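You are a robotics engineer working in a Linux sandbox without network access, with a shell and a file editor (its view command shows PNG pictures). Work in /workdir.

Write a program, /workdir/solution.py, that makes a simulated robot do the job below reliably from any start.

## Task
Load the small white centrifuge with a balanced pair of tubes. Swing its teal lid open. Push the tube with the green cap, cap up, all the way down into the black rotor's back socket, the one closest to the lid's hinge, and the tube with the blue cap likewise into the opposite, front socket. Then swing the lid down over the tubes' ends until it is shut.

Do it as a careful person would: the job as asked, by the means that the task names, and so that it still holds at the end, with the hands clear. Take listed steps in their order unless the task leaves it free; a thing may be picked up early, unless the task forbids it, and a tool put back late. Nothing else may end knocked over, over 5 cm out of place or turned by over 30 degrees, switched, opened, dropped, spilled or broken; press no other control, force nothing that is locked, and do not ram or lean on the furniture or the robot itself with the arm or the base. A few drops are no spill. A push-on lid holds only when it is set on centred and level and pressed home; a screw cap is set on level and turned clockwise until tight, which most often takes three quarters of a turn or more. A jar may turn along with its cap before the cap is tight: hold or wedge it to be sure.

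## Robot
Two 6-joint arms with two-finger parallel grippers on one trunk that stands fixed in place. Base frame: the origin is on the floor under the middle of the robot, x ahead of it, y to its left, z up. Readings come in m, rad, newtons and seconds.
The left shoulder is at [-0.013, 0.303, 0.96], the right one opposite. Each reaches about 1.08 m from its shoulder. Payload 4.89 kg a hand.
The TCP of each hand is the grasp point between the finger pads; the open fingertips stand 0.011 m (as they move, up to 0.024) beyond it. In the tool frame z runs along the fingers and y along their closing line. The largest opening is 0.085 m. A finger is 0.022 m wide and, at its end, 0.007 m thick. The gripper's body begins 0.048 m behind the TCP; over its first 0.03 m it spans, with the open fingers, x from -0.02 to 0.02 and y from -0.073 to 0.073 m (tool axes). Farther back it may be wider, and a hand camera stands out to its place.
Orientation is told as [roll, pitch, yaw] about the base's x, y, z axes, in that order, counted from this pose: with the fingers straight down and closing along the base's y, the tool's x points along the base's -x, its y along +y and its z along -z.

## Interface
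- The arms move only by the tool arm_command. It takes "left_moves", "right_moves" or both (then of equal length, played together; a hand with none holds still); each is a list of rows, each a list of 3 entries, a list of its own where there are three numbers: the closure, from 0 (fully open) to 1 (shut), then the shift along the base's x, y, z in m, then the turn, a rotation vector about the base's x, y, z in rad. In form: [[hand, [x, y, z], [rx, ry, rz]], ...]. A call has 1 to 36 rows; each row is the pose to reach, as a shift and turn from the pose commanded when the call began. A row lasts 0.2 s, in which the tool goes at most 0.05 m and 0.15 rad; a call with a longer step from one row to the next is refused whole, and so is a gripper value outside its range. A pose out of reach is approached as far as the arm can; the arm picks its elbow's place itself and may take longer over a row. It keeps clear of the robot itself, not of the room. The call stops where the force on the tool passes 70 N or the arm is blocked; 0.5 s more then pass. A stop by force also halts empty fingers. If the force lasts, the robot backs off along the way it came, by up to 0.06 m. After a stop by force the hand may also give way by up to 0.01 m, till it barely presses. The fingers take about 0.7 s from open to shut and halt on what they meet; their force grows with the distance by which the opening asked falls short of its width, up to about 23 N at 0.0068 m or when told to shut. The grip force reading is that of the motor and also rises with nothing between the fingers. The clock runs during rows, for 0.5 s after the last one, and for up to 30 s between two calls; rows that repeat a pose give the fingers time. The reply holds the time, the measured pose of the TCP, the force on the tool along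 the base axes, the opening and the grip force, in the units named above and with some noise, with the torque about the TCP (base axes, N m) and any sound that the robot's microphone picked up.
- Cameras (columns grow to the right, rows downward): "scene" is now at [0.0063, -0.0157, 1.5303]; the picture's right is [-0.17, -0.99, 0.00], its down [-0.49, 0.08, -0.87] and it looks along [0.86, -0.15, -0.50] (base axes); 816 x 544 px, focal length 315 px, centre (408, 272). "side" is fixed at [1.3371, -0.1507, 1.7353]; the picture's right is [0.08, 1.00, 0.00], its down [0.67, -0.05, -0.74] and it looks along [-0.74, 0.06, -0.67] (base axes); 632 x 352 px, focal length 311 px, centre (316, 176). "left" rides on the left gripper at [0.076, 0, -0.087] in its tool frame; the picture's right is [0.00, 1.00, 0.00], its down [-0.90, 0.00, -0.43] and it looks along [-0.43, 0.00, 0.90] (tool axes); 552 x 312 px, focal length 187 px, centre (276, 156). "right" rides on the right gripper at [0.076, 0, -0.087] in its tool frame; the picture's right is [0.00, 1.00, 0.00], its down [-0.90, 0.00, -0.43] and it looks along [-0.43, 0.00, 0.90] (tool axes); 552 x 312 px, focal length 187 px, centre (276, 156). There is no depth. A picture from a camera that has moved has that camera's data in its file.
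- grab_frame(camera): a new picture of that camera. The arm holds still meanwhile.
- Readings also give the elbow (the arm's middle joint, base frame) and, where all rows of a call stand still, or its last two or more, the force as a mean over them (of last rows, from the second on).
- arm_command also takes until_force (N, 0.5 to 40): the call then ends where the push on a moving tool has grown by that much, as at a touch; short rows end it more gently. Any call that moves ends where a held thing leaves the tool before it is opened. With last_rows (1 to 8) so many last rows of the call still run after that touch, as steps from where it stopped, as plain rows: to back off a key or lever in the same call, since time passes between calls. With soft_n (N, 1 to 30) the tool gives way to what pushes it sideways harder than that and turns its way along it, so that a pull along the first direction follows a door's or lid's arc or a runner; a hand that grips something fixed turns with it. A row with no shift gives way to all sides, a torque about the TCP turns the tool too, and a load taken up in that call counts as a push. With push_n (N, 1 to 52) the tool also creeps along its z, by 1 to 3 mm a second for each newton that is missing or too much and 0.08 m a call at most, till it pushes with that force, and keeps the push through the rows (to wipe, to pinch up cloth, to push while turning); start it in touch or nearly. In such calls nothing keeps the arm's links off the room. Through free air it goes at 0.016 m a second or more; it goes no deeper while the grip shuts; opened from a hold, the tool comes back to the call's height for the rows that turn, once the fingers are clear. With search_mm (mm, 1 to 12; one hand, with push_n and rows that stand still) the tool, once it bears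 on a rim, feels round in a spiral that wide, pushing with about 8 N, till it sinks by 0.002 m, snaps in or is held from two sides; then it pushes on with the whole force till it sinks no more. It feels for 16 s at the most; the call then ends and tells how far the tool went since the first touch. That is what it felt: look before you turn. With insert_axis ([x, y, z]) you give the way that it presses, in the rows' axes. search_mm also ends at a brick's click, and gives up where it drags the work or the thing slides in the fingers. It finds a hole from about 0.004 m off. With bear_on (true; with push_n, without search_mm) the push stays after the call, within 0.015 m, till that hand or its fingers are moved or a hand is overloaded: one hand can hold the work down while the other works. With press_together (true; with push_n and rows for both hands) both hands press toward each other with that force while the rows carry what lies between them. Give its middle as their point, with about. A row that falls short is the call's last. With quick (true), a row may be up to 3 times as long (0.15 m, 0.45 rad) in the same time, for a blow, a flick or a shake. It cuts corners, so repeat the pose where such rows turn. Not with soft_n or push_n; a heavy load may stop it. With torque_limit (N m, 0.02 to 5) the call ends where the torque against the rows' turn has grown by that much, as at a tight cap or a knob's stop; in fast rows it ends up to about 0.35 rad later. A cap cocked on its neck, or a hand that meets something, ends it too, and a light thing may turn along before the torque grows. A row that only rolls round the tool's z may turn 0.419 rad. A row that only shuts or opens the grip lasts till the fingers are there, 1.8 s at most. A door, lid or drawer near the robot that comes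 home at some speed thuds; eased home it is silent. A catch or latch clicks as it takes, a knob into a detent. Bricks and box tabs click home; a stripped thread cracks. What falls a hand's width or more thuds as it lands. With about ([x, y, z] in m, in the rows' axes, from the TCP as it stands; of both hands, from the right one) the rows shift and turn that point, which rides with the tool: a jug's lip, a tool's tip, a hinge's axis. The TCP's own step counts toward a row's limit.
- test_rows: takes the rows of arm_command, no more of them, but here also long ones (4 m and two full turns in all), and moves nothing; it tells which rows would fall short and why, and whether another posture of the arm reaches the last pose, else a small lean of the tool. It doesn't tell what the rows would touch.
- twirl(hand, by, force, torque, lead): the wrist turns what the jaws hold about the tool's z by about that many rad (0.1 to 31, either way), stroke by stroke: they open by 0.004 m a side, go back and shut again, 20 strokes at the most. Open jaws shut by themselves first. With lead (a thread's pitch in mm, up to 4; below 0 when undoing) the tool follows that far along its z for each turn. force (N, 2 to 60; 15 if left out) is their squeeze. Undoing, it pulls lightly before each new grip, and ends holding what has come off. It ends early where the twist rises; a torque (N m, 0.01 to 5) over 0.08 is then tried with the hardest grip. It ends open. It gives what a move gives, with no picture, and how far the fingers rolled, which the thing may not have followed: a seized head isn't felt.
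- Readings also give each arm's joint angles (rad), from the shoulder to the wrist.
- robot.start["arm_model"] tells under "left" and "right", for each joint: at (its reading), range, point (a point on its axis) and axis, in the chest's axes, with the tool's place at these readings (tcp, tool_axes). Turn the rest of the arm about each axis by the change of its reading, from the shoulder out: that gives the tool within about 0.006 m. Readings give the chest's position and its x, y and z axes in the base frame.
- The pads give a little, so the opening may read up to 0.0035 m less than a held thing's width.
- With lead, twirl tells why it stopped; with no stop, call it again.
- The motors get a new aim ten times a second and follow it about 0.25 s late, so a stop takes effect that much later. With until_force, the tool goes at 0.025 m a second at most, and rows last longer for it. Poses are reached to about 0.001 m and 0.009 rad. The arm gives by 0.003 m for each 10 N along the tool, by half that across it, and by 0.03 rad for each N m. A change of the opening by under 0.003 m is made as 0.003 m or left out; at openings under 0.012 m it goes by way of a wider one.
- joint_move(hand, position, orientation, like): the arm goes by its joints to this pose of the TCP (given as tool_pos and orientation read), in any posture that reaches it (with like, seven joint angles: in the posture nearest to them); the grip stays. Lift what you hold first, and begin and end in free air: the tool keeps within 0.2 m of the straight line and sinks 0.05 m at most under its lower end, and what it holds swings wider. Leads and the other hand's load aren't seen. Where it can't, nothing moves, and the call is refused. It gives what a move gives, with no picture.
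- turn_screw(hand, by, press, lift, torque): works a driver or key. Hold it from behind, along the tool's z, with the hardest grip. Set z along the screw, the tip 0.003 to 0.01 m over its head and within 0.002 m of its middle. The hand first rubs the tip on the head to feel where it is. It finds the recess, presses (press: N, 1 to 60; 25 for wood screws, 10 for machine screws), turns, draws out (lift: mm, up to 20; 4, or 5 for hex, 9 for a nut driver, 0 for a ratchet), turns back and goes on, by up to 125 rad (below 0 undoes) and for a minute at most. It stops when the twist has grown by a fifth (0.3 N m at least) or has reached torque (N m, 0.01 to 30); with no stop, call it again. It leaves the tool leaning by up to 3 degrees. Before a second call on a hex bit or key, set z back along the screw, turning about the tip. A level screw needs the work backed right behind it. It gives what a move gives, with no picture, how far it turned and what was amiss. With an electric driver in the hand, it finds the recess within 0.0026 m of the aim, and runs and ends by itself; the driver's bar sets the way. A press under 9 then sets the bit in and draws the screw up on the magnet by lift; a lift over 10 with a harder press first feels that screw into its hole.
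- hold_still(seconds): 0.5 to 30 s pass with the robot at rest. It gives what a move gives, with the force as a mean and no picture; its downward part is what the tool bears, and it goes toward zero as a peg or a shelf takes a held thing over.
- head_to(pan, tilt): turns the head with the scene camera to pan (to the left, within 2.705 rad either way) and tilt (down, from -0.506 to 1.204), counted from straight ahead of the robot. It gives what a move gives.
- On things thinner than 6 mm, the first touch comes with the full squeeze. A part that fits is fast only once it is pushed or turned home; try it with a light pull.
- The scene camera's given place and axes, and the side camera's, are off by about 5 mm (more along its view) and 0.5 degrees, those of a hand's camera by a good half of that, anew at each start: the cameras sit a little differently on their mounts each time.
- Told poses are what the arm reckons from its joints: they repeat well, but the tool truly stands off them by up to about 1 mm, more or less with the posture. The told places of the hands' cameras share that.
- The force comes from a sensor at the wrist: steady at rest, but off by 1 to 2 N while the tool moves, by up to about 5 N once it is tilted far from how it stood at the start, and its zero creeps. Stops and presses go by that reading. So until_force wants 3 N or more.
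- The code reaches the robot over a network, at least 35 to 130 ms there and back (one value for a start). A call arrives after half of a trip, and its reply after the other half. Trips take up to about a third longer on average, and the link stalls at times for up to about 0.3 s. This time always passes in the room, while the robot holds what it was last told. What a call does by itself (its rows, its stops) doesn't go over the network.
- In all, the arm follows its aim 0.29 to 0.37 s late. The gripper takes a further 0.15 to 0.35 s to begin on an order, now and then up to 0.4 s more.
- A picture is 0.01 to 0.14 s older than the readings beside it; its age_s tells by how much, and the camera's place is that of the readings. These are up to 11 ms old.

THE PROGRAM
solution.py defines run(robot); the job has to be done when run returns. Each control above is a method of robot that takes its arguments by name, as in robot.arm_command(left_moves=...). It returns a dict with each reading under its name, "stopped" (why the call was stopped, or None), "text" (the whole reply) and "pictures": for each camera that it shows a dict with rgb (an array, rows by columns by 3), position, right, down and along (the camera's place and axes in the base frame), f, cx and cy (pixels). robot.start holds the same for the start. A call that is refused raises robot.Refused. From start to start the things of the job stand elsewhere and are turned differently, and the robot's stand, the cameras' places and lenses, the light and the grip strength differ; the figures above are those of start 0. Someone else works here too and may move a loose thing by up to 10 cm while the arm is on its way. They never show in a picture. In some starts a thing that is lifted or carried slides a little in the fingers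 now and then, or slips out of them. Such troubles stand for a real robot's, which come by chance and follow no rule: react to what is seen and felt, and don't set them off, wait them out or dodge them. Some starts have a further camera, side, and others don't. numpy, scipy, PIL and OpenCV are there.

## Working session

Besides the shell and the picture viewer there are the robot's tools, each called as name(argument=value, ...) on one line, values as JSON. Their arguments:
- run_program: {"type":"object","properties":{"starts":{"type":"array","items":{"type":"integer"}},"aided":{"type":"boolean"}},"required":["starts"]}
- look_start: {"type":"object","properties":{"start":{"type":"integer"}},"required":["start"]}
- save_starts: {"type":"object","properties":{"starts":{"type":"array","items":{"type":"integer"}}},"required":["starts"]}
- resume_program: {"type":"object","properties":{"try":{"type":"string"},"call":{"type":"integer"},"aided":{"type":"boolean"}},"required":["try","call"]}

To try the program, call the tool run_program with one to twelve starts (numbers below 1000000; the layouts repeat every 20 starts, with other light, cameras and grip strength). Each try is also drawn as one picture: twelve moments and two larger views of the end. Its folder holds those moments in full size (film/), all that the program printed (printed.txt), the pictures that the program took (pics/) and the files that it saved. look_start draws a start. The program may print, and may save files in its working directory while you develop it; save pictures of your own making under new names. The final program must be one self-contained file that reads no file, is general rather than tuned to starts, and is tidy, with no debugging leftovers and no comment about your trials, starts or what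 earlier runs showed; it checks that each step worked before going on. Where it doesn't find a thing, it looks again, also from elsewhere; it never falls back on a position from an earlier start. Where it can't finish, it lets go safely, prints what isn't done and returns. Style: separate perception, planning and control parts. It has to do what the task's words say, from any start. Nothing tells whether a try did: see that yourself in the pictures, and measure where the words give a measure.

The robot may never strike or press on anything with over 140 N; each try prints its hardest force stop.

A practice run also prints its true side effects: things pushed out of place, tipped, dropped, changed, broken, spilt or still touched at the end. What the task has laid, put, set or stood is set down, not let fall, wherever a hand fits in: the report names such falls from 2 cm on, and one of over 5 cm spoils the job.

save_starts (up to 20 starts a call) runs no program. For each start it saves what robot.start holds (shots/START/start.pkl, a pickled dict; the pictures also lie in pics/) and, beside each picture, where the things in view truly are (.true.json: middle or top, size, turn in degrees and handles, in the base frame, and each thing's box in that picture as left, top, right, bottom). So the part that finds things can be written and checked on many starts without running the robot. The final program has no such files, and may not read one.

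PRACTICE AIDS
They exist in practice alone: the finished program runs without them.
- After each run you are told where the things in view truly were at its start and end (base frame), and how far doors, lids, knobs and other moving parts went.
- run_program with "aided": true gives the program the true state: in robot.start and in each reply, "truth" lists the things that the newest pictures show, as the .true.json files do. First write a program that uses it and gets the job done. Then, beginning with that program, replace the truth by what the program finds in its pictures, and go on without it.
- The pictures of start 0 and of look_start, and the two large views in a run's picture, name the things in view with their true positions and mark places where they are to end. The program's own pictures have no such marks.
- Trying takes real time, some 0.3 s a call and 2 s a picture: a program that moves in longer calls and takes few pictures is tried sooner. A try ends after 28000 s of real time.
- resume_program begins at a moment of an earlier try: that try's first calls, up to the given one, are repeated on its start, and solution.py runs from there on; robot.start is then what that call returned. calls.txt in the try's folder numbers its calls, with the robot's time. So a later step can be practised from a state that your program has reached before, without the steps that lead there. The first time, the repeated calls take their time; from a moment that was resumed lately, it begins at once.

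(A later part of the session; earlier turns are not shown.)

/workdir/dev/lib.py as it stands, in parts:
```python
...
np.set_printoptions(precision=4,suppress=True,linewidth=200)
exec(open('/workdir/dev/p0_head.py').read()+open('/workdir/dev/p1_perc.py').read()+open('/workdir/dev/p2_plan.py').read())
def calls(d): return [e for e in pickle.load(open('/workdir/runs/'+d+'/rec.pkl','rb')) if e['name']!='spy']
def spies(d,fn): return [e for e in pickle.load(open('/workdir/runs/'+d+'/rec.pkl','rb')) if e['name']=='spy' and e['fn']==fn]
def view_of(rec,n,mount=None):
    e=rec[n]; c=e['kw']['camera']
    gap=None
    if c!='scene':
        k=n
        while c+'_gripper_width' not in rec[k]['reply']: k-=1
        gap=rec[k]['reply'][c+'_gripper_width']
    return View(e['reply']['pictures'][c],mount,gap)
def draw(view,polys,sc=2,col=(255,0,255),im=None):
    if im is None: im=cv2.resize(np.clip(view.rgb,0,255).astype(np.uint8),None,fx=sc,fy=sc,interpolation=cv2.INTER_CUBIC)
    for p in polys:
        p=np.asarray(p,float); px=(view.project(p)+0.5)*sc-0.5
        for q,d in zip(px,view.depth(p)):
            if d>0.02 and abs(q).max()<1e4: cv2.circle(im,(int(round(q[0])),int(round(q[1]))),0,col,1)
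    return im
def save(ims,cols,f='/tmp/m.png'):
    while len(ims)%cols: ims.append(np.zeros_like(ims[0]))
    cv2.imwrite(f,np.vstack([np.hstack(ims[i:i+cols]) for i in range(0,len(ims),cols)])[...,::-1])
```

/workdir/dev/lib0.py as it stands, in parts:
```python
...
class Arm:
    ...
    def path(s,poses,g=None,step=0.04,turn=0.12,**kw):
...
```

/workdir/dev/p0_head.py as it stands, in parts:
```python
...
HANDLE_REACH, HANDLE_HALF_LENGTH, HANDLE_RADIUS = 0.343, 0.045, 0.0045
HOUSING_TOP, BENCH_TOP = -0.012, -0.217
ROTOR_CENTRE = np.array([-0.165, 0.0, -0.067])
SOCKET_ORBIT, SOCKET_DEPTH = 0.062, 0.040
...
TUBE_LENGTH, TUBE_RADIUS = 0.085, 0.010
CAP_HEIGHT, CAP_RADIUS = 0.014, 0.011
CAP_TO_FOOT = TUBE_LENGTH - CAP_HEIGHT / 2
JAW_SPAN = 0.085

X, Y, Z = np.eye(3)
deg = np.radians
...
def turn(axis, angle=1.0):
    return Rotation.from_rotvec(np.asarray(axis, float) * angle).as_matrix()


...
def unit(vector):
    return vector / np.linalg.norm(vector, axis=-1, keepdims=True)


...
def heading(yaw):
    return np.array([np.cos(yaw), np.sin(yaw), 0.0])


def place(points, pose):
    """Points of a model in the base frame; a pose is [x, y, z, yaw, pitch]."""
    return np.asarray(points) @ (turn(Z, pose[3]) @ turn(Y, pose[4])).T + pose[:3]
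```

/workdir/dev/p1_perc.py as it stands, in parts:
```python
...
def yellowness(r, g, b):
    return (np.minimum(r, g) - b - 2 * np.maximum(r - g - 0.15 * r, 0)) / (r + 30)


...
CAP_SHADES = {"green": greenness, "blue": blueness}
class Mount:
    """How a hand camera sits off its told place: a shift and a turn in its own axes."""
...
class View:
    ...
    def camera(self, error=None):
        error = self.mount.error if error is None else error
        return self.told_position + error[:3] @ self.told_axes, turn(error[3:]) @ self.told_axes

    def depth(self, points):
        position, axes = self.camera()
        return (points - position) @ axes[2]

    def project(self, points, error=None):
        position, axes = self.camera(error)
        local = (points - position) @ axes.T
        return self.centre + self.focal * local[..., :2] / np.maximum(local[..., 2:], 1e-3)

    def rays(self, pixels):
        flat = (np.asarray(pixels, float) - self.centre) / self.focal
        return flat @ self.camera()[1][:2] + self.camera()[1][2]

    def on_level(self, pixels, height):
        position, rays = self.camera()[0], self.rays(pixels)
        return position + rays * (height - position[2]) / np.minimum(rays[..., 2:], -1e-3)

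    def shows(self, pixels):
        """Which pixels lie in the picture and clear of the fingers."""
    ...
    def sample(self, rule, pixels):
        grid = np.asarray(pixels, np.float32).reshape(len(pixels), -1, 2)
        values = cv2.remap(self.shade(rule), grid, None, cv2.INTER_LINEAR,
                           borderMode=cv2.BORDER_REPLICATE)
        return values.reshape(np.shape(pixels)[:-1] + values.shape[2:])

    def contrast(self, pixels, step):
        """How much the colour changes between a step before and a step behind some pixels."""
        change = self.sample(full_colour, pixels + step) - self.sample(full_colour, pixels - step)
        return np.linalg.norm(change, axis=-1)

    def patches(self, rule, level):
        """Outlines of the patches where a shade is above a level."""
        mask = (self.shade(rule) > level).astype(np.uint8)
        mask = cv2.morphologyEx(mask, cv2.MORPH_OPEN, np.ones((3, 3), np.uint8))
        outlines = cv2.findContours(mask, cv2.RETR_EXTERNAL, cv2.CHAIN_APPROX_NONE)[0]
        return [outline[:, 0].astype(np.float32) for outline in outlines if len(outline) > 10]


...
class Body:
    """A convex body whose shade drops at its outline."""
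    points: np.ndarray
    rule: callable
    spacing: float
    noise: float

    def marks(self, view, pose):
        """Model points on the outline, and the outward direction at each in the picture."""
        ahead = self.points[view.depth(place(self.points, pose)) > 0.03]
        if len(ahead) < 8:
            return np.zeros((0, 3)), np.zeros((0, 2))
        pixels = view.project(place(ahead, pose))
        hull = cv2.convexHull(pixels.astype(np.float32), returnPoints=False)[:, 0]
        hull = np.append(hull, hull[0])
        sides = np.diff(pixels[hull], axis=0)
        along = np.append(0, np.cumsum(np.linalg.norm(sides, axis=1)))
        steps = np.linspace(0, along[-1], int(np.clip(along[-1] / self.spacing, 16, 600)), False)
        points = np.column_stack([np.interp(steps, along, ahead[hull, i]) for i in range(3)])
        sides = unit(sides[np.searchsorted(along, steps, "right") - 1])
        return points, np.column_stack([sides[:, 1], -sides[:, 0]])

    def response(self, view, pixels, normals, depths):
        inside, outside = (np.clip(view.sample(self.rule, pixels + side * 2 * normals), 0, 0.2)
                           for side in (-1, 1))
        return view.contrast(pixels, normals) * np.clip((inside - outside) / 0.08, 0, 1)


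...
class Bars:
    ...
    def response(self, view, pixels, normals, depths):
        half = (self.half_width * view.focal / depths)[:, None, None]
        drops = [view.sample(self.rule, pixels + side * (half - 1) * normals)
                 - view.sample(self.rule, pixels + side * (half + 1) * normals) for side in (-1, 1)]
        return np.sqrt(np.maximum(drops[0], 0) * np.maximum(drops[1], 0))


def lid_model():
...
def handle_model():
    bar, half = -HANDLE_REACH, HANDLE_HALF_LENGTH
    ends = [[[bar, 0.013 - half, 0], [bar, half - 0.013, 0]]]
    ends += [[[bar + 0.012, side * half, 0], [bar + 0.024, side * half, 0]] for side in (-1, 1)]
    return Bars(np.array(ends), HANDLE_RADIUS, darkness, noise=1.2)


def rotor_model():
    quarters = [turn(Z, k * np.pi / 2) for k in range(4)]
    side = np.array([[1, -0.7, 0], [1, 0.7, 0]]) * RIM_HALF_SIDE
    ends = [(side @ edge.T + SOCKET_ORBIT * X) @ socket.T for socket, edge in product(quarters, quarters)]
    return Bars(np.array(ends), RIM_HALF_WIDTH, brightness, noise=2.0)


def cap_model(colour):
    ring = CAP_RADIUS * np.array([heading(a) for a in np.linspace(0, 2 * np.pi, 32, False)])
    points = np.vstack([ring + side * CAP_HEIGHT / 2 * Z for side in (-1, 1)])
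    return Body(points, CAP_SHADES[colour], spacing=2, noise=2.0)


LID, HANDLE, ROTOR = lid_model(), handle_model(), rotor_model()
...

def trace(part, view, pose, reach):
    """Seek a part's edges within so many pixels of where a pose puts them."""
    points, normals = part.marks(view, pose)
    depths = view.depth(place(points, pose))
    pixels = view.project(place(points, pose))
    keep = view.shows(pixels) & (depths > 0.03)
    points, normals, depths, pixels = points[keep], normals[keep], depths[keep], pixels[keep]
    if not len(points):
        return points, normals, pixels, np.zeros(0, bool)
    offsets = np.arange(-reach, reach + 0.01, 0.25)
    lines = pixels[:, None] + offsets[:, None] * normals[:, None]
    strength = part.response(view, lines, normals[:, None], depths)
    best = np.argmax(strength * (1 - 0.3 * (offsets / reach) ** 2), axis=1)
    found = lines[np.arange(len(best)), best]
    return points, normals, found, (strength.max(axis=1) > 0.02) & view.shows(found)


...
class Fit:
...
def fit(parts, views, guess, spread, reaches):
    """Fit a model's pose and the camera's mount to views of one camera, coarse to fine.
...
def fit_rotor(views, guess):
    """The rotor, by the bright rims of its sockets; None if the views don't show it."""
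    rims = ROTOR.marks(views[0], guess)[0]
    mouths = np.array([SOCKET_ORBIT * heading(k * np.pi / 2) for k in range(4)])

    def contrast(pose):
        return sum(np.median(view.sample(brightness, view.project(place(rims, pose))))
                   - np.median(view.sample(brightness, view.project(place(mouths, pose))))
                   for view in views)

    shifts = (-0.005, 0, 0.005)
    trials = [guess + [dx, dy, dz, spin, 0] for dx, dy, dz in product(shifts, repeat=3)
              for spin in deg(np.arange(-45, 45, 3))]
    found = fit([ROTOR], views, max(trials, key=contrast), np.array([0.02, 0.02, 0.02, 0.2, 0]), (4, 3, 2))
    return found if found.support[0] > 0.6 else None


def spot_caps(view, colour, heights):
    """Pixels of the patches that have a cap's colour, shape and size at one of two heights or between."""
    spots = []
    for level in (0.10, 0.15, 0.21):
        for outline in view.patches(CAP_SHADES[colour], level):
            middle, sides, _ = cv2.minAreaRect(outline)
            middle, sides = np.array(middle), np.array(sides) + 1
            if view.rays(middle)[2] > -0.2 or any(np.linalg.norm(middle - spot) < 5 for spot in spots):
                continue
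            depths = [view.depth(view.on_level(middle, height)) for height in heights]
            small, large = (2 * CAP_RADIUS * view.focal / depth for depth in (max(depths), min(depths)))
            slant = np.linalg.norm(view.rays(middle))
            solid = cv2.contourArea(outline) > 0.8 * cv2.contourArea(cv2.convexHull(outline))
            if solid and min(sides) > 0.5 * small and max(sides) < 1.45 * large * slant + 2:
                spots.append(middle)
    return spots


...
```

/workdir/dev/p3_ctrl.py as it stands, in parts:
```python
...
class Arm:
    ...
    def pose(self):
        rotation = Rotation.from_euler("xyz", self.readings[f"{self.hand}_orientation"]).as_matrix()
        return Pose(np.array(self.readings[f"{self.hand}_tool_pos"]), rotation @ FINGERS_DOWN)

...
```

```bash
cd /workdir/dev; cat > g4.py <<'EOF'
from lib import *
import glob,os
for d in ('008_start19','008_start22','008_start24','005_start0'):
    rec=calls(d); tr=rec[0]['reply']['truth']; P=np.array([t for t in tr if t['name']=='centrifuge lid'][0]['pivot'])
    looks=[n for n,e in enumerate(rec) if e['name']=='grab_frame']
    m=Mount(); rv=[view_of(rec,n,m) for n in looks if 'find_rotor' in rec[n]['stack']]
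    print(d,P,rv[0].focal,rv[0].centre,rec[0]['reply']['chest position'])
    fr=fit_rotor(rv,np.r_[P+ROTOR_CENTRE,0,0]); print(' alone',(fr.pose[:3]-P-ROTOR_CENTRE)*1000,fr.support,fr.mount_error*1000, np.sqrt(np.diag(np.linalg.inv(fr.mount_certainty)))*1000)
    f=fit([ROTOR],rv,np.r_[P+ROTOR_CENTRE,0,0],np.array([0,0,0.01,0.1,0]),(6,4,3,2)); print(' truth',(f.pose[:3]-P-ROTOR_CENTRE)*1000,f.support,f.mount_error*1000)
    # held tube offset
    for n,e in enumerate(rec):
        if e['name']=='arm_command' and e['stack'][-2:]==['jaws','play'] and 'pick' in e['stack'] and e['kw']['right_moves'][0][0]==1:
            for k in (n-1,n):
                p=np.array(rec[k]['reply']['right_tool_pos']); t=min([t for t in rec[k]['reply']['truth'] if 'tube' in t['name']],key=lambda t:np.linalg.norm(np.array(t['centre'])-p)); print('   grip',p,t['centre'],t['tilt'])
EOF
python3 g4.py
```

```text
008_start19 [ 1.045 -0.1    0.957] 187.3 [275.5 155.5] [-0.0001, 0.0001, 0.9598]
 alone [ 0.2595 -4.3747  2.16  ] [np.float64(0.9841269841269841)] [-2.245  -0.2698 -0.3685  0.2707 -1.8685 -0.0761] [0.9688 1.4396 1.2435 4.4269 3.8761 4.77  ]
 truth [-0.     -0.     -2.5447] [np.float64(0.6349206349206349)] [ 1.8636 -3.4341  1.1551 -1.7062 -0.3597 -1.992 ]
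   grip [ 0.4701 -0.2302  0.8228] [0.47, -0.228, 0.787] 0
   grip [ 0.4701 -0.2302  0.8229] [0.47, -0.228, 0.787] 0
008_start22 [ 1.045 -0.15   0.957] 187.3 [275.5 155.5] [-0.0002, 0.0, 0.96]
 alone [-0.3934 -1.5237  1.6723] [np.float64(0.976063829787234)] [-0.4265 -1.3718  5.0393 -2.849  -2.3846  1.9059] [0.9484 1.3994 1.2182 4.3919 3.9039 4.7029]
 truth [-0.     -0.      1.6411] [np.float64(0.9547872340425532)] [ 1.0872 -1.2388  5.4414 -2.1503  0.7088  0.0802]
   grip [ 0.47   -0.2468  0.8224] [0.47, -0.246, 0.787] 0
   grip [ 0.4702 -0.2468  0.8224] [0.47, -0.246, 0.788] 0
   grip [ 0.4696 -0.1262  0.8247] [0.47, -0.126, 0.787] 0
   grip [ 0.4696 -0.1262  0.8248] [0.47, -0.126, 0.788] 1
008_start24 [ 1.045 -0.15   0.957] 187.3 [275.5 155.5] [-0.0001, 0.0001, 0.96]
 alone [-1.2192  0.5919 -0.4677] [np.float64(0.9841269841269841)] [-1.3639  1.3469 -3.7366  0.7935  1.2645 -2.135 ] [0.9767 1.4636 1.2689 4.4589 3.825  4.846 ]
 truth [-0.      0.     -3.3379] [np.float64(0.9841269841269841)] [-1.8883  0.104  -1.8363  1.1541  0.7158 -2.1654]
   grip [ 0.4687 -0.2402  0.8203] [0.47, -0.241, 0.787] 0
   grip [ 0.4687 -0.2402  0.8204] [0.469, -0.241, 0.788] 0
005_start0 [ 1.095 -0.15   0.957] 187.3 [275.5 155.5] [-0.0001, -0.0, 0.9599]
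 alone [-0.2856 -0.0087 -1.2398] [np.float64(0.9787234042553191)] [ 0.9736 -0.9332 -0.4645 -1.0516 -0.305  -0.0282] [0.9773 1.4438 1.2205 4.4333 3.8842 4.7723]
 truth [-0.     -0.     -1.8332] [np.float64(0.9787234042553191)] [ 0.9865 -1.2048 -0.0111 -0.7963 -0.2103  0.0375]
   grip [ 0.5933 -0.1892  0.8217] [0.594, -0.19, 0.787] 0
   grip [ 0.5934 -0.1892  0.8218] [0.594, -0.19, 0.788] 1
```

```bash
cd /workdir/dev; python3 - <<'EOF'
s=open('p1_perc.py').read()
i=s.index('def spot_caps'); 
s=s[:i]+'''def spot_caps(view, colour, low, high):
    """Pixels of the patches that have a cap's colour, and its size at a height from low to high."""
    spots = []
    for level in (0.08, 0.13, 0.2):
        for outline in view.patches(CAP_SHADES[colour], level):
            middle, sides, _ = cv2.minAreaRect(outline)
            middle, sides = np.array(middle), np.array(sides) + 1
            if view.rays(middle)[2] > -0.2 or any(np.linalg.norm(middle - spot) < 5 for spot in spots):
                continue
            small, large = (2 * CAP_RADIUS * view.focal / max(view.depth(view.on_level(middle, height)), 0.05)
                            for height in (low, high))
            slant = np.linalg.norm(view.rays(middle))
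            if max(sides) > 0.5 * small and max(sides) < 1.45 * large * slant + 2:
                spots.append(middle)
    return spots


def cap_likeness(view, colour, points):
    """How well a ball of a cap's size at each of some points stands out in a cap's colour, up to 1."""
    pixels = view.project(points)
    radii = CAP_RADIUS * view.focal / np.maximum(view.depth(points), 0.03)
    ring = radii[:, None, None] * np.array([heading(a)[:2] for a in np.linspace(0, 2 * np.pi, 12, False)])
    inner, outer = (np.clip(view.sample(CAP_SHADES[colour], pixels[:, None] + size * ring) / 0.16, 0, 1)
                    for size in (0.5, 1.8))
    return (inner.mean(axis=1) - outer.mean(axis=1)) * view.shows(pixels)


def locate_caps(views, colour, low, high):
    """Points at which at least two views agree on something like a cap, the likeliest first."""
    found = []
    for view in views:
        for spot in spot_caps(view, colour, low, high):
            line = view.on_level(spot, np.arange(low, high, 0.002)[:, None])
            likeness = np.sort([cap_likeness(other, colour, line) for other in views], axis=0)
            best = np.argmax(likeness.sum(axis=0))
            if likeness[-2, best] > 0.35:
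                found.append((likeness[:, best].sum(), line[best]))
    caps = []
    for _, point in sorted(found, key=lambda entry: -entry[0]):
        if all(np.linalg.norm(point - cap) > 0.02 for cap in caps):
            caps.append(point)
    return caps


def glass_likeness(view, cap, axes):
    """How well the picture has the two straight sides of a tube that runs from a cap along each axis."""
    across = unit(np.cross(axes, cap - view.camera()[0]) + 1e-9)[:, None]
    spine = cap - np.linspace(0.012, CAP_TO_FOOT - 0.003, 14)[:, None] * axes[:, None]
    out = unit(view.project(spine + 0.001 * across) - view.project(spine))
    bare = np.linalg.norm(view.project(spine) - view.project(cap), axis=-1) > \\
        CAP_RADIUS * view.focal / view.depth(cap)
    sides = []
    for side in (-1, 1):
        pixels = view.project(spine + side * TUBE_RADIUS * across)
        edge = np.max([view.contrast(pixels + shift * out, out)
                       - view.contrast(pixels + shift * out, out[..., ::-1] * [1, -1])
                       for shift in (-1, 0, 1)], axis=0)
        sides.append(np.clip(edge / 0.1, 0, 1) * view.shows(pixels))
    return (np.sqrt(sides[0] * sides[1]) * bare).sum(axis=1), bare.sum(axis=1)
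'''
open('p1_perc.py','w').write(s)
EOF
cat > g5.py <<'EOF'
from lib import *
import glob,os,re
def cases():
    for d in [os.path.basename(d) for d in sorted(glob.glob('../runs/008_start*'))]:
        rec=calls(d); m=Mount(); m.error=spies(d,'fit_rotor')[0]['out']['mount_error']; m.certainty=spies(d,'fit_rotor')[0]['out']['mount_certainty']
        ns=[n for n,e in enumerate(rec) if e['name']=='grab_frame' and e['stack'][1]=='_drop_load' and 'pick' not in e['stack']]
        drops=re.findall(r'DROP (\w+) .*-> \((\[.*\]), (\d+), (.*)\)',open('../runs/'+d+'/printed.txt').read())
        H=spies(d,'fit_shut_lid')[-1]['out']['pose']
        for k,(c,loc,tilt,yaw) in enumerate(drops):
            g=ns[6*k+3:6*k+6]
            if len(g)==3: yield d,c,[view_of(rec,n,m) for n in g],place(eval(loc),H),int(tilt),float(yaw)
def sphere(n):
    z=1-(np.arange(n)+0.5)*2/n; a=np.arange(n)*2.399963
    return np.c_[np.sqrt(1-z*z)*np.cos(a),np.sqrt(1-z*z)*np.sin(a),z]
if __name__=='__main__':
  ims=[]
  for d,c,vs,cen,tilt,yaw in cases():
    caps=locate_caps(vs,c,0.74,1.0)
    print(d,c,cen,tilt,yaw,[np.round(p,3) for p in caps])
    if not caps: continue
    cap=min(caps,key=lambda p:np.linalg.norm(p-cen)); A=sphere(3000); true=unit(cap-cen)
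    r=[glass_likeness(v,cap,A) for v in vs]; sc=sum(x[0] for x in r)/(sum(x[1] for x in r)+6)
    b=np.argmax(sc); far=A@A[b]<0.85; b2=np.argmax(sc*far)
    print('    best %.2f'%sc[b],A[b],'err %.0f'%np.degrees(np.arccos(A[b]@true)),' second %.2f'%sc[b2],A[b2], 'dist %.4f'%np.linalg.norm(cap-cen))
    for v in vs[:2]:
        im=draw(v,[cap-np.linspace(0,0.078,20)[:,None]*A[b]],2); px=(v.project(cen)*2).astype(int); im=cv2.copyMakeBorder(im,130,130,130,130,0); ims.append(im[px[1]:px[1]+260,px[0]:px[0]+260])
  save(ims,6)
EOF
python3 g5.py
```

```text
008_start16 green [ 0.8201 -0.1949  0.8606] 90 110.0 [array([ 0.855, -0.181,  0.868]), array([ 0.89 , -0.146,  0.89 ])]
    best 0.61 [0.9146 0.3778 0.1443] err 3  second 0.54 [0.7283 0.1807 0.661 ] dist 0.0383
008_start18 green [ 0.5819 -0.0593  0.7823] 0 123.0 [array([ 0.582, -0.061,  0.812]), array([ 0.651, -0.007,  0.82 ])]
    best 0.57 [ 0.005  -0.0575  0.9983] err 1  second 0.19 [-0.6383 -0.7213  0.269 ] dist 0.0297
008_start18 blue [ 0.5808 -0.0273  0.7513] 90 -117.0 [array([ 0.611, -0.044,  0.758])]
    best 0.66 [ 0.856  -0.4958  0.1463] err 3  second 0.47 [ 0.6091 -0.1621  0.7763] dist 0.0356
008_start19 green [ 0.9582 -0.1655  0.8581] 87 142.0 [array([ 0.933, -0.194,  0.87 ])]
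    best 0.69 [-0.698  -0.501   0.5117] err 18  second 0.51 [-0.657  -0.7536  0.0177] dist 0.0399
008_start21 green [ 0.8209 -0.0507  0.9008] 90 94.0 [array([ 0.786, -0.053,  0.902]), array([ 0.875, -0.052,  0.906])]
    best 0.81 [-0.9975 -0.0707  0.0057] err 2  second 0.55 [-0.7463 -0.051   0.6637] dist 0.0351
008_start21 blue [ 0.5529 -0.0603  0.7508] 90 83.0 [array([ 0.517, -0.055,  0.752])]
    best 0.79 [-0.9821  0.1636  0.093 ] err 4  second 0.41 [-0.7822  0.0762  0.6183] dist 0.0368
008_start22 green [ 0.5716 -0.2455  0.7514] 90 90.0 [array([ 0.609, -0.246,  0.756]), array([ 0.632, -0.275,  0.822])]
    best 0.52 [0.9959 0.0099 0.0903] err 3  second 0.46 [0.6633 0.0049 0.7483] dist 0.0372
008_start23 green [ 0.7796 -0.0902  0.8591] 82 -48.0 [array([ 0.781, -0.124,  0.872]), array([ 0.669, -0.049,  0.818])]
    best 0.57 [-0.0542 -0.6007  0.7977] err 33  second 0.52 [ 0.0071 -0.9482  0.3177] dist 0.0366
008_start23 blue [ 0.4836 -0.1182  0.7511] 90 -9.0 [array([ 0.489, -0.082,  0.758])]
    best 0.80 [0.1592 0.9848 0.069 ] err 7  second 0.73 [0.0741 0.8008 0.5943] dist 0.0371
008_start24 green [ 0.8124 -0.2137  0.8612] 90 -143.0 [array([ 0.837, -0.237,  0.866]), array([ 0.89, -0.15,  0.89]), array([ 0.632, -0.294,  0.748])]
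    best 0.51 [ 0.6747 -0.729   0.115 ] err 3  second 0.51 [-0.7048  0.3381  0.6237] dist 0.0342
```

View /tmp/m.png

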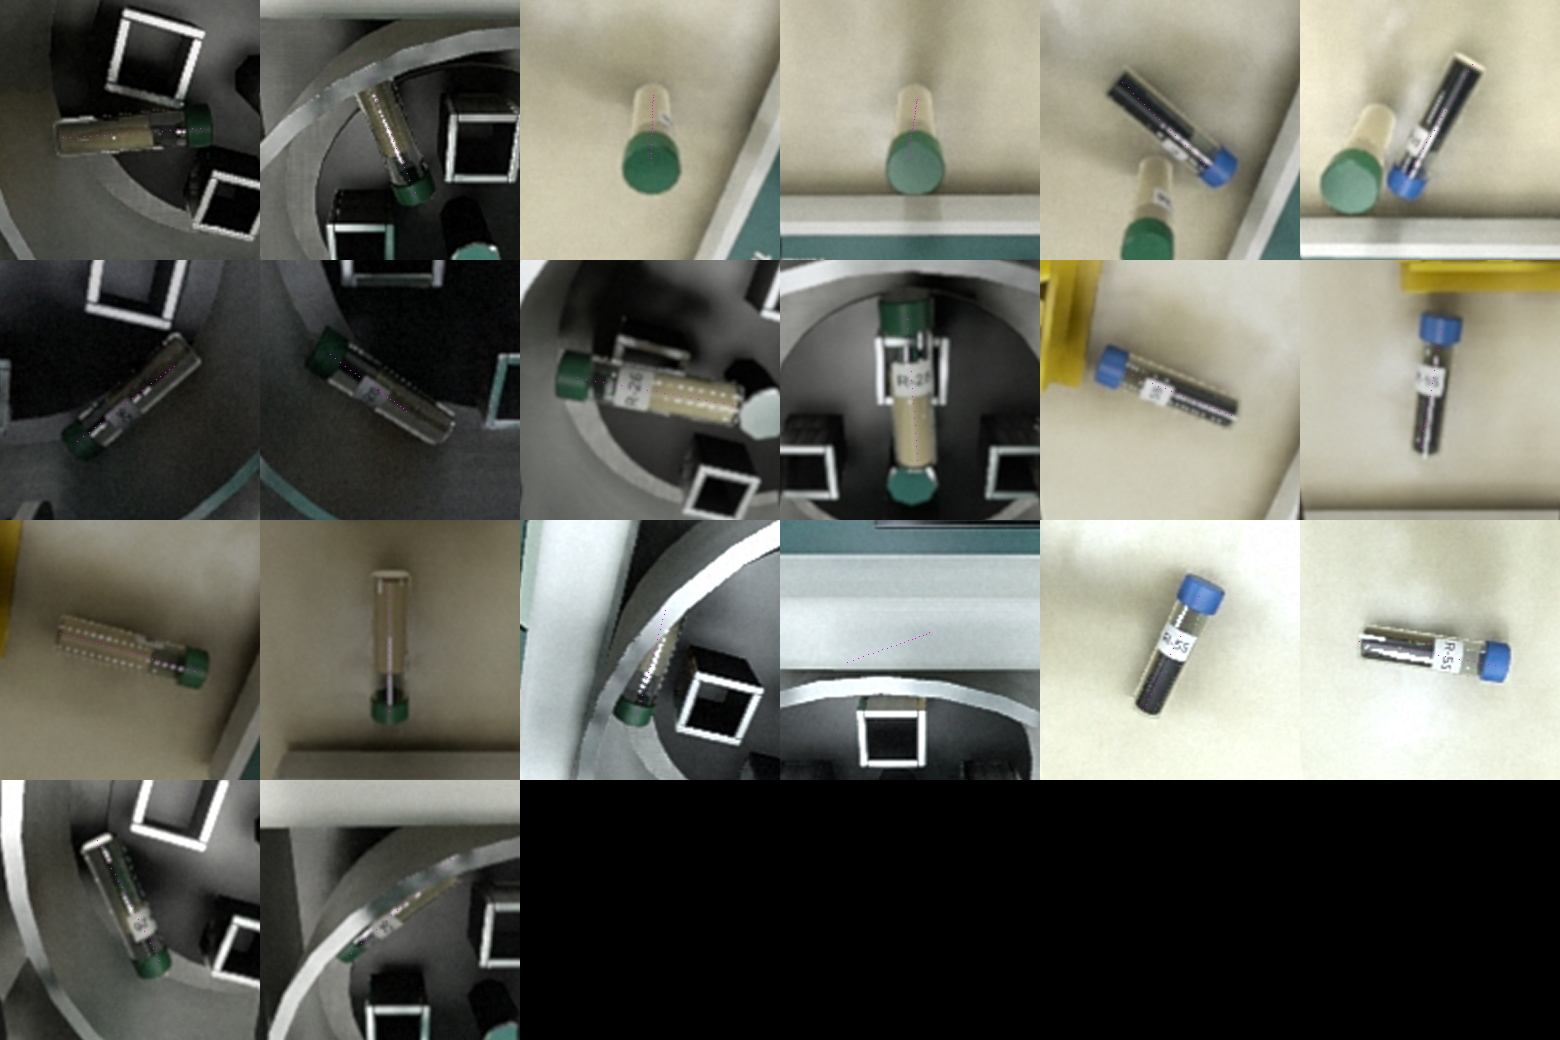

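```bash
cd /workdir/dev; python3 - <<'EOF'
s=open('p0_head.py').read()
s=s.replace('''HOUSING_TOP, BENCH_TOP = -0.012, -0.217
''','''HOUSING_TOP, DISC_TOP, BENCH_TOP = -0.012, -0.109, -0.217
BOWL_RADIUS = 0.118
''')
s=s.replace('''JAW_SPAN = 0.085
''','''RACK_HALF_SIZE = np.array([0.087, 0.030, 0.020])
RACK_SLOTS = (-0.06, -0.02, 0.02, 0.06)
JAW_SPAN, FINGER_REACH, FINGER_HALF_WIDTH = 0.085, 0.023, 0.011
''')
s+='''

def level_ring(count):
    return np.array([heading(angle) for angle in np.linspace(0, 2 * np.pi, count, False)])


@dataclass
class Tube:
    """A tube, by the middle of its cap and its direction from foot to cap."""
    cap: np.ndarray
    axis: np.ndarray

    @property
    def lean(self):
        return np.arccos(np.clip(self.axis[2], -1, 1))

    @property
    def pose(self):
        return np.r_[self.cap, np.arctan2(self.axis[1], self.axis[0]), self.lean]

    @property
    def frame(self):
        return turn(Z, self.pose[3]) @ turn(Y, self.lean)

    def at(self, station):
        """The point of the axis that lies so far from the cap toward the foot."""
        return self.cap - station * self.axis
'''
open('p0_head.py','w').write(s.rstrip('\n')+'\n\n\n')

s=open('p1_perc.py').read()
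s=s.replace('''    return (np.minimum(r, g) - b - 2 * np.maximum(r - g - 0.15 * r, 0)) / (r + 30)
''','''    return (np.minimum(r, g) - b - 2 * np.maximum(r - g - 0.15 * r, 0)) / (r + 30) - 0.27
''')
s=s.replace('''    """A convex body whose shade drops at its outline."""''','''    """A convex body. At its outline the colour changes, and its own shade, if it has one, drops."""''')
s=s.replace('''    def response(self, view, pixels, normals, depths):
        inside, outside''','''    def response(self, view, pixels, normals, depths):
        if self.rule is None:
            return view.contrast(pixels, normals)
        inside, outside''')
i=s.index('def cap_model'); j=s.index('def trace')
s=s[:i]+'''def rack_model():
    corners = np.array(list(product((-1, 1), (-1, 1), (0, 1))))
    plate, frame = corners * [0.087, 0.030, 0.005], corners * [0.082, 0.017, 0.040]
    return Body(np.vstack([plate, frame]), yellowness, spacing=5, noise=4.0)


def cylinder(radius, low, high):
    return np.vstack([radius * level_ring(24) + height * Z for height in (low, high)])


LID, HANDLE, ROTOR, RACK = lid_model(), handle_model(), rotor_model(), rack_model()
GLASS = Body(cylinder(TUBE_RADIUS, -CAP_TO_FOOT, 0), None, spacing=3, noise=5.0)
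CAPS = {colour: Body(cylinder(CAP_RADIUS, -CAP_HEIGHT / 2, CAP_HEIGHT / 2), shade, spacing=2, noise=2.0)
        for colour, shade in CAP_SHADES.items()}


'''+s[j:]
s=s.replace("mouths = np.array([SOCKET_ORBIT * heading(k * np.pi / 2) for k in range(4)])","mouths = SOCKET_ORBIT * level_ring(4)")
s=s.replace("np.array([heading(a)[:2] for a in np.linspace(0, 2 * np.pi, 12, False)])","level_ring(12)[:, :2]")
s+='''

def likely_axes(views, cap, floor):
    """A few distinct directions in which a tube that stays above the floor may run from its cap."""
    leans = deg(np.arange(6, 180, 6))
    axes = np.vstack([np.sin(lean) * level_ring(int(90 * np.sin(lean))) + np.cos(lean) * Z for lean in leans])
    axes = axes[cap[2] - CAP_TO_FOOT * axes[:, 2] > floor - 0.006]
    likeness, counts = np.sum([glass_likeness(view, cap, axes) for view in views], axis=0)
    scores, chosen = likeness / (counts + 6), []
    for _ in range(5):
        chosen.append(axes[np.argmax(scores)])
        scores[axes @ chosen[-1] > np.cos(deg(20))] = -1
    return chosen


def refit_tube(views, colour, tube, reaches=(3, 2, 2)):
    """A tube fitted from a guess, and what share of its cap's and its glass's outline was found."""
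    spread = np.array([0.02, 0.02, 0.02, 0.3, 0.3]) * [1, 1, 1, tube.lean > 0, tube.lean > 0]
    parts = [CAPS[colour], GLASS]
    found = fit(parts, views, tube.pose, spread, reaches)
    return Tube(found.pose[:3], place(Z, found.pose) - found.pose[:3]), found.support


def fit_tube(views, colour, cap, floor):
    """A tube in any pose, from a rough place of its cap; None if the views don't show one there."""
    cap = fit([CAPS[colour]], views, np.r_[cap, 0, 0], np.array([0.02, 0.02, 0.02, 0, 0]), (6, 4)).pose[:3]
    axes = likely_axes(views, cap, floor)
    return [refit_tube(views, colour, Tube(cap, axis)) for axis in [Z] + axes]


def fit_rack(views, bench):
    """Pose of the yellow rack; None if the views don't show it."""
    best = None
    for view in views:
        for outline in view.patches(yellowness, 0.08):
            flat = view.on_level(outline, bench + 0.02)[:, :2].astype(np.float32)
            middle, sides, angle = cv2.minAreaRect(flat)
            if 0.12 < max(sides) < 0.25:
                guess = np.r_[middle, bench, deg(angle if sides[0] > sides[1] else angle + 90), 0]
                found = fit([RACK], views, guess, np.array([0.03, 0.03, 0.003, 0.3, 0]), (10, 6, 3))
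                if found.support[0] > (best.support[0] if best else 0.4):
                    best = found
    return best.pose if best else None


def free_room(views, grid):
    """For a grid of points on the bench, how far each is from anything but plain bench."""
    seen, busy = np.zeros((2, *grid.shape[:2]), bool)
    for view in views:
        pixels = view.project(grid)
        edges = np.hypot(*(view.contrast(pixels, step) for step in 1.5 * np.eye(2))) > 0.12
        seen |= view.shows(pixels)
        busy |= view.shows(pixels) & edges
    plain = np.pad(seen & ~busy, 1).astype(np.uint8)
    return cv2.distanceTransform(plain, cv2.DIST_L2, 5)[1:-1, 1:-1] * np.linalg.norm(grid[0, 1] - grid[0, 0])
'''
open('p1_perc.py','w').write(s.rstrip('\n')+'\n\n\n')
EOF
cat > g6.py <<'EOF'
from g5 import *
def rack_cases():
    for d in [os.path.basename(d) for d in sorted(glob.glob('../runs/00[58]_start*'))]:
        rec=calls(d); m=Mount(); m.error=spies(d,'fit_rotor')[0]['out']['mount_error']; m.certainty=spies(d,'fit_rotor')[0]['out']['mount_certainty']
        tr=rec[0]['reply']['truth']; caps=[np.r_[t['centre'][:2],0.787] for t in tr if 'tube' in t['name']][:2]
        pk=[n for n,e in enumerate(rec) if e['name']=='grab_frame' and 'pick' in e['stack']]; groups=[]
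        for n in pk:
            if groups and n-groups[-1][-1]<=3: groups[-1].append(n)
            else: groups.append([n])
        for c,cap,gr in zip(('green','blue'),caps,groups):
            yield d,c,[view_of(rec,n,m) for n in gr[-3:]],cap,0,0
import itertools,time
for d,c,vs,cen,tilt,yaw in itertools.chain(cases(),list(rack_cases())[::2]):
    print(d[4:],c,cen,tilt)
    for cap in locate_caps(vs,c,0.74,1.0):
        t0=time.time(); r=fit_tube(vs,c,cap,0.74 if cap[0]<0.72 else 0.848)
        good=np.linalg.norm(cap-cen)<0.05
        print('   ','OK ' if good else 'bad',' | '.join('%d %.2f %.2f e%.0f'%(np.degrees(t.lean),*s,1000*np.linalg.norm(t.at(0.0355)-cen)) for t,s in r))
EOF
python3 g6.py
```

```text
start16 green [ 0.8201 -0.1949  0.8606] 90
    OK  0 0.75 0.56 e48 | 90 0.75 0.73 e2 | 131 0.66 0.58 e30 | 103 0.68 0.50 e19 | 85 0.73 0.58 e13 | 112 0.63 0.62 e18
    bad 0 0.57 0.34 e77 | 86 0.54 0.49 e55 | 106 0.55 0.49 e66 | 62 0.58 0.43 e50 | 76 0.63 0.51 e64 | 101 0.68 0.47 e74
start18 green [ 0.5819 -0.0593  0.7823] 0
    OK  0 0.96 0.66 e2 | 1 0.94 0.68 e3 | 45 0.86 0.52 e26 | 77 0.76 0.56 e43 | 11 0.96 0.45 e6 | 94 0.72 0.56 e51
    bad 0 0.35 0.45 e83 | 46 0.32 0.69 e112 | 61 0.36 0.49 e117 | 81 0.33 0.48 e63 | 28 0.38 0.51 e101 | 39 0.38 0.65 e106
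start18 blue [ 0.5808 -0.0273  0.7513] 90
    OK  0 0.74 0.65 e53 | 83 0.98 0.72 e6 | 88 0.98 0.68 e3 | 81 0.69 0.73 e50 | 125 0.83 0.63 e47 | 123 0.73 0.78 e19
start19 green [ 0.9582 -0.1655  0.8581] 87
    OK  0 0.40 0.43 e50 | 94 0.55 0.66 e5 | 97 0.59 0.70 e8 | 128 0.45 0.66 e30 | 77 0.46 0.52 e68 | 82 0.49 0.56 e14
start21 green [ 0.8209 -0.0507  0.9008] 90
    OK  0 0.63 0.53 e54 | 89 0.79 0.77 e2 | 73 0.81 0.68 e14 | 53 0.62 0.71 e29 | 70 0.72 0.61 e17 | 49 0.59 0.62 e28
    bad 0 0.67 0.57 e71 | 90 0.73 0.75 e22 | 61 0.68 0.64 e31 | 115 0.76 0.60 e29 | 51 0.56 0.54 e39 | 41 0.67 0.59 e46
start21 blue [ 0.5529 -0.0603  0.7508] 90
    OK  0 0.66 0.67 e54 | 86 0.93 0.74 e5 | 102 0.90 0.61 e6 | 122 0.62 0.58 e20 | 82 0.61 0.70 e62 | 104 0.64 0.70 e64
start22 green [ 0.5716 -0.2455  0.7514] 90
    OK  0 0.79 0.66 e53 | 83 0.92 0.79 e5 | 93 0.91 0.60 e2 | 82 0.71 0.71 e60 | 83 0.74 0.79 e63 | 82 0.89 0.56 e12
    bad 0 0.21 0.44 e82 | 69 0.28 0.43 e91 | 73 0.19 0.44 e79 | 105 0.19 0.43 e88 | 54 0.18 0.42 e79 | 47 0.28 0.34 e89
start23 green [ 0.7796 -0.0902  0.8591] 82
    OK  0 0.43 0.51 e49 | 79 0.47 0.63 e2 | 147 0.46 0.51 e39 | 125 0.42 0.47 e27 | 96 0.42 0.56 e11 | 80 0.42 0.56 e67
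    bad 0 0.40 0.44 e155 | 31 0.58 0.72 e166 | 48 0.52 0.61 e162 | 155 0.63 0.49 e115 | 73 0.49 0.51 e153 | 139 0.53 0.46 e112
start23 blue [ 0.4836 -0.1182  0.7511] 90
    OK  0 0.75 0.65 e52 | 88 0.93 0.68 e2 | 105 0.87 0.62 e11 | 143 0.72 0.80 e31 | 137 0.74 0.55 e39 | 90 0.95 0.63 e10
start24 green [ 0.8124 -0.2137  0.8612] 90
    OK  0 0.45 0.42 e53 | 92 0.40 0.77 e2 | 89 0.38 0.56 e65 | 108 0.40 0.68 e11 | 104 0.35 0.58 e60 | 130 0.39 0.50 e22
    bad 0 0.64 0.41 e92 | 83 0.72 0.47 e79 | 114 0.83 0.46 e91 | 116 0.76 0.55 e81 | 89 0.65 0.53 e77 | 61 0.71 0.51 e85
    bad 0 0.30 0.32 e246 | 152 0.30 0.52 e198 | 103 0.27 0.38 e223 | 122 0.30 0.59 e203 | 150 0.28 0.62 e205 | 84 0.27 0.47 e235
start0 green [ 0.594 -0.19   0.787] 0
    OK  0 0.97 0.67 e1 | 4 0.98 0.70 e3 | 101 0.95 0.74 e55 | 22 1.00 0.64 e14 | 103 0.93 0.61 e56 | 111 0.92 0.69 e59
    bad 0 0.71 0.57 e151 | 57 0.82 0.47 e123 | 70 0.83 0.73 e177 | 31 0.71 0.50 e139 | 79 0.81 0.53 e118 | 133 0.79 0.51 e131
start14 blue [ 0.346 -0.07   0.787] 0
    OK  0 0.99 0.61 e1 | 3 1.00 0.63 e3 | 96 0.95 0.72 e54 | 77 0.97 0.60 e45 | 174 0.99 0.54 e71 | 162 0.97 0.60 e71
start16 green [ 0.565 -0.19   0.787] 0
    OK  0 0.97 0.63 e2 | 4 0.95 0.54 e3 | 96 0.90 0.75 e54 | 120 0.75 0.56 e64 | 125 0.93 0.55 e66 | 74 0.96 0.51 e44
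    bad 0 0.26 0.47 e118 | 60 0.29 0.63 e143 | 174 0.26 0.41 e120 | 67 0.27 0.34 e148 | 68 0.28 0.56 e138 | 100 0.28 0.42 e141
    bad 0 0.25 0.54 e117 | 90 0.22 0.50 e87 | 72 0.24 0.45 e97 | 109 0.24 0.51 e80 | 146 0.33 0.51 e87 | 125 0.28 0.51 e77
    bad 0 0.18 0.54 e99 | 38 0.18 0.37 e112 | 73 0.23 0.55 e83 | 97 0.19 0.56 e70 | 48 0.23 0.46 e91 | 114 0.18 0.53 e70
start18 green [ 0.381 -0.09   0.787] 0
    OK  0 0.95 0.63 e1 | 4 0.94 0.60 e4 | 100 0.94 0.73 e55 | 113 0.86 0.66 e60 | 21 0.96 0.56 e14 | 119 0.91 0.50 e62
start19 green [ 0.47  -0.228  0.787] 0
    OK  0 0.98 0.65 e3 | 3 0.98 0.70 e1 | 97 0.93 0.77 e52 | 111 0.92 0.68 e58 | 113 0.98 0.54 e63 | 22 0.99 0.56 e11
start21 blue [0.47  0.07  0.787] 0
    OK  0 1.00 0.63 e1 | 4 0.99 0.60 e3 | 93 0.93 0.78 e51 | 125 1.00 0.51 e63 | 169 1.00 0.59 e69 | 54 0.99 0.59 e32
start22 blue [ 0.47  -0.126  0.787] 0
    OK  0 0.99 0.61 e1 | 3 1.00 0.56 e3 | 94 0.91 0.74 e53 | 14 0.99 0.63 e9 | 125 0.97 0.44 e65 | 174 1.00 0.60 e72
start23 blue [ 0.342 -0.02   0.787] 0
    OK  0 0.96 0.71 e1 | 4 0.97 0.63 e3 | 53 0.95 0.54 e33 | 95 0.92 0.64 e53 | 72 0.96 0.68 e43 | 14 0.99 0.65 e10
start24 blue [ 0.47  -0.121  0.787] 0
    OK  0 0.99 0.70 e2 | 3 1.00 0.66 e2 | 95 0.93 0.80 e52 | 174 0.99 0.63 e71 | 121 0.75 0.67 e64 | 163 1.00 0.69 e70
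```

```bash
cd /workdir/dev; python3 - <<'EOF'
s=open('p1_perc.py').read()
i=s.index('def glass_likeness'); j=s.index('def fit_rack')
s=s[:i]+'''def glass_likeness(views, cap, axes):
    """How well the views have the two straight sides of a tube that runs from a cap along each axis."""
    spine = cap - np.linspace(0.012, CAP_TO_FOOT - 0.003, 14)[:, None] * axes[:, None]
    total, count = 0, 6
    for view in views:
        across = unit(np.cross(axes, cap - view.camera()[0]) + 1e-9)[:, None]
        out = unit(view.project(spine + 0.001 * across) - view.project(spine))
        bare = (np.linalg.norm(view.project(spine) - view.project(cap), axis=-1)
                > CAP_RADIUS * view.focal / view.depth(cap))
        sides = []
        for side in (-1, 1):
            pixels = view.project(spine + side * TUBE_RADIUS * across)
            edge = np.max([view.contrast(pixels + shift * out, out)
                           - view.contrast(pixels + shift * out, out[..., ::-1] * [1, -1])
                           for shift in (-1, 0, 1)], axis=0)
            sides.append(np.clip(edge / 0.1, 0, 1) * view.shows(pixels))
        total = total + (np.sqrt(sides[0] * sides[1]) * bare).sum(axis=1)
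        count = count + bare.sum(axis=1)
    return total / count


def unrest(height, axes):
    """How far a tube with its cap so high above the floor is from lying level or resting on one end."""
    rise = axes[..., 2]
    foot = height - CAP_TO_FOOT * rise - TUBE_RADIUS * np.sqrt(1 - np.minimum(rise ** 2, 1))
    level = CAP_TO_FOOT * np.abs(rise) + 3 * max(height - 0.06, 0)
    on_cap = 0.015 + max(height - 0.02, 0)
    return np.maximum(-foot, np.minimum(np.minimum(foot, level), on_cap))


def refit_tube(views, colour, tube, free_lean=False):
    """A tube fitted from a close guess, and what share of its cap's outline was found."""
    spread = np.array([0.02, 0.02, 0.02, 0.3 * (tube.lean > 0), 0.3 * free_lean])
    found = fit([CAPS[colour], GLASS], views, tube.pose, spread, (4, 3, 2))
    return Tube(found.pose[:3], place(Z, found.pose) - found.pose[:3]), found.support[0]


def fit_tube(views, colour, cap, floor):
    """A tube in any pose of rest, from a rough place of its cap; None if the views show none there."""
    cap = fit([CAPS[colour]], views, np.r_[cap, 0, 0], np.array([0.02, 0.02, 0.02, 0, 0]), (6, 4)).pose[:3]
    axes = np.vstack([np.sin(lean) * level_ring(int(90 * np.sin(lean))) + np.cos(lean) * Z
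                      for lean in deg(np.arange(12, 180, 6))])
    scores = glass_likeness(views, cap, axes) - 12 * unrest(cap[2] - floor, axes)
    trials = [refit_tube(views, colour, Tube(cap, Z))]
    for _ in range(4):
        axis = axes[np.argmax(scores)]
        scores[axes @ axis > np.cos(deg(20))] = -np.inf
        tube, support = refit_tube(views, colour, Tube(cap, axis), free_lean=True)
        if tube.lean < deg(9):
            continue
        if abs(tube.axis[2]) < 0.2 and tube.cap[2] < floor + CAP_RADIUS + 0.005:
            tube, support = refit_tube(views, colour, Tube(tube.cap, heading(tube.pose[3])))
        trials.append((tube, support))

    def merit(trial):
        tube, support = trial
        return (support + glass_likeness(views, tube.cap, tube.axis[None])[0]
                - 12 * unrest(tube.cap[2] - floor, tube.axis) + 0.15 * (tube.lean == 0))

    best = max(trials, key=merit)
    if DBG: print('      ', ' | '.join('%d %.2f m%.2f' % (np.degrees(t[0].lean), t[1], merit(t)) for t in trials))
    return best[0] if best[1] > 0.3 and merit(best) > 0.7 else None


'''+s[j:]
open('p1_perc.py','w').write(s)
s=open('g6.py').read()
s=s[:s.index('for d,c,vs,cen,tilt,yaw in iter')]+'''
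import lib; lib.DBG=True
for d,c,vs,cen,tilt,yaw in itertools.chain(cases(),list(rack_cases())[::3]):
    for cap in locate_caps(vs,c,0.74,1.0):
        good=np.linalg.norm(cap-cen)<0.05
        t=fit_tube(vs,c,cap,0.74 if cap[0]<0.72 else 0.848)
        print(d[4:],c,tilt,'OK ' if good else 'bad',t and (np.round(t.cap,3),int(np.degrees(t.lean)),np.round(1000*(t.at(0.0355)-cen))))
'''
open('g6.py','w').write(s)
EOF
python3 g6.py
```

```text
       0 0.73 m0.13 | 89 0.75 m1.34 | 89 0.72 m0.97 | 79 0.62 m0.76 | 90 0.63 m0.77
start16 green 90 OK  (array([ 0.854, -0.182,  0.861]), 89, array([1., 1., 0.]))
       0 0.59 m0.47 | 85 0.54 m0.80 | 61 0.59 m0.72 | 64 0.54 m0.57 | 85 0.62 m0.73
start16 green 90 bad (array([ 0.883, -0.149,  0.898]), 85, array([31., 29., 35.]))
       0 0.95 m1.61 | 17 0.92 m1.05 | 42 0.82 m0.86
start18 green 0 OK  (array([ 0.581, -0.058,  0.816]), 0, array([-1.,  1., -1.]))
       0 0.33 m0.51 | 41 0.35 m0.63 | 10 0.31 m0.37 | 10 0.32 m0.35 | 37 0.30 m0.31
start18 green 0 bad None
       0 0.74 m0.12 | 89 0.97 m1.63 | 89 0.63 m0.93 | 89 0.83 m1.06 | 89 0.96 m1.59
start18 blue 90 OK  (array([ 0.613, -0.042,  0.749]), 89, array([ 0.,  1., -2.]))
       0 0.41 m-0.20 | 90 0.56 m1.23 | 72 0.51 m0.96 | 90 0.56 m1.23 | 89 0.51 m0.79
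start19 green 87 OK  (array([ 0.937, -0.197,  0.861]), 90, array([ 0., -3.,  2.]))
       0 0.65 m0.45 | 89 0.78 m1.56 | 64 0.70 m1.11 | 63 0.67 m1.01 | 40 0.60 m0.82
start21 green 90 OK  (array([ 0.785, -0.053,  0.899]), 89, array([-1., -0., -2.]))
       0 0.66 m0.75 | 91 0.74 m1.53 | 60 0.59 m1.04 | 59 0.68 m1.15 | 91 0.72 m1.02
start21 green 90 bad (array([ 0.878, -0.05 ,  0.898]), 91, array([22.,  0., -2.]))
       0 0.69 m-0.01 | 89 0.92 m1.70 | 89 0.94 m1.71 | 90 0.66 m0.87 | 89 0.73 m0.84
start21 blue 90 OK  (array([ 0.516, -0.056,  0.749]), 89, array([-1.,  0., -2.]))
       0 0.76 m0.32 | 89 0.84 m1.35 | 89 0.84 m1.35 | 89 0.73 m0.94 | 89 0.76 m0.94
start22 green 90 OK  (array([ 0.608, -0.246,  0.75 ]), 89, array([ 1., -1., -1.]))
       0 0.22 m0.15 | 27 0.26 m0.30 | 24 0.23 m0.25 | 28 0.24 m0.27 | 20 0.19 m0.18
start22 green 90 bad None
       0 0.41 m-0.02 | 89 0.39 m0.82 | 83 0.42 m0.72 | 87 0.49 m0.78 | 77 0.42 m0.65
start23 green 82 OK  (array([ 0.779, -0.125,  0.864]), 89, array([-1.,  1.,  4.]))
       0 0.41 m0.38 | 31 0.60 m1.10 | 48 0.52 m1.05 | 41 0.59 m0.69 | 40 0.42 m0.51
start23 green 82 bad (array([ 0.662, -0.05 ,  0.8  ]), 31, array([-130.,   54.,  -90.]))
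       0 0.74 m0.45 | 89 0.94 m1.76 | 72 0.85 m1.36 | 105 0.90 m1.26 | 142 0.75 m0.99
start23 blue 90 OK  (array([ 0.49 , -0.082,  0.75 ]), 89, array([ 1.,  1., -1.]))
       0 0.44 m-0.09 | 90 0.41 m0.92 | 89 0.40 m0.76 | 89 0.39 m0.67 | 90 0.38 m0.52
start24 green 90 OK  (array([ 0.833, -0.241,  0.859]), 90, array([-2.,  1., -2.]))
       0 0.64 m0.58 | 85 0.65 m0.73 | 98 0.63 m0.64 | 86 0.72 m0.82 | 98 0.61 m0.62
start24 green 90 bad (array([ 0.88 , -0.148,  0.896]), 86, array([32., 63., 33.]))
       0 0.30 m-0.42 | 89 0.29 m0.28 | 89 0.30 m0.26 | 89 0.29 m0.39 | 103 0.32 m0.33
start24 green 90 bad None
       0 0.98 m1.59 | 9 0.97 m1.59 | 19 0.95 m1.12 | 25 1.00 m1.32
start0 green 0 OK  (array([ 0.593, -0.19 ,  0.822]), 0, array([-1.,  0., -0.]))
       0 0.74 m0.75 | 50 0.72 m0.89 | 47 0.80 m0.85 | 89 0.86 m0.91 | 42 0.80 m0.74
start0 green 0 bad (array([ 0.712, -0.097,  0.802]), 89, array([100.,  62.,  14.]))
       0 0.99 m1.81 | 15 0.96 m1.11 | 20 0.91 m1.14
start15 green 0 OK  (array([ 0.469, -0.109,  0.823]), 0, array([-1.,  0.,  1.]))
       0 0.95 m1.74 | 14 0.94 m1.16 | 14 0.94 m1.08
start18 green 0 OK  (array([ 0.38 , -0.089,  0.823]), 0, array([-1.,  1.,  0.]))
       0 0.99 m1.66 | 14 0.98 m1.13 | 20 0.93 m1.12
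start21 green 0 OK  (array([ 0.469, -0.05 ,  0.822]), 0, array([-1., -0., -1.]))
       0 0.67 m0.59 | 56 0.74 m1.20 | 67 0.80 m0.92 | 89 0.75 m0.81 | 97 0.62 m0.61
start21 green 0 bad (array([ 0.661, -0.001,  0.801]), 56, array([213.,  68.,  -6.]))
       0 0.99 m1.84 | 13 1.00 m1.34 | 17 0.98 m1.18 | 14 0.98 m0.98
start22 blue 0 OK  (array([ 0.471, -0.127,  0.823]), 0, array([ 1., -1.,  1.]))
       0 0.97 m1.84 | 12 0.98 m1.35 | 15 0.97 m1.31 | 14 0.99 m1.10
start24 green 0 OK  (array([ 0.468, -0.241,  0.822]), 0, array([-2.,  0., -1.]))
       0 0.45 m0.49 | 31 0.45 m0.56 | 61 0.42 m0.33 | 91 0.46 m0.30 | 41 0.33 m0.38
start24 green 0 bad None
```

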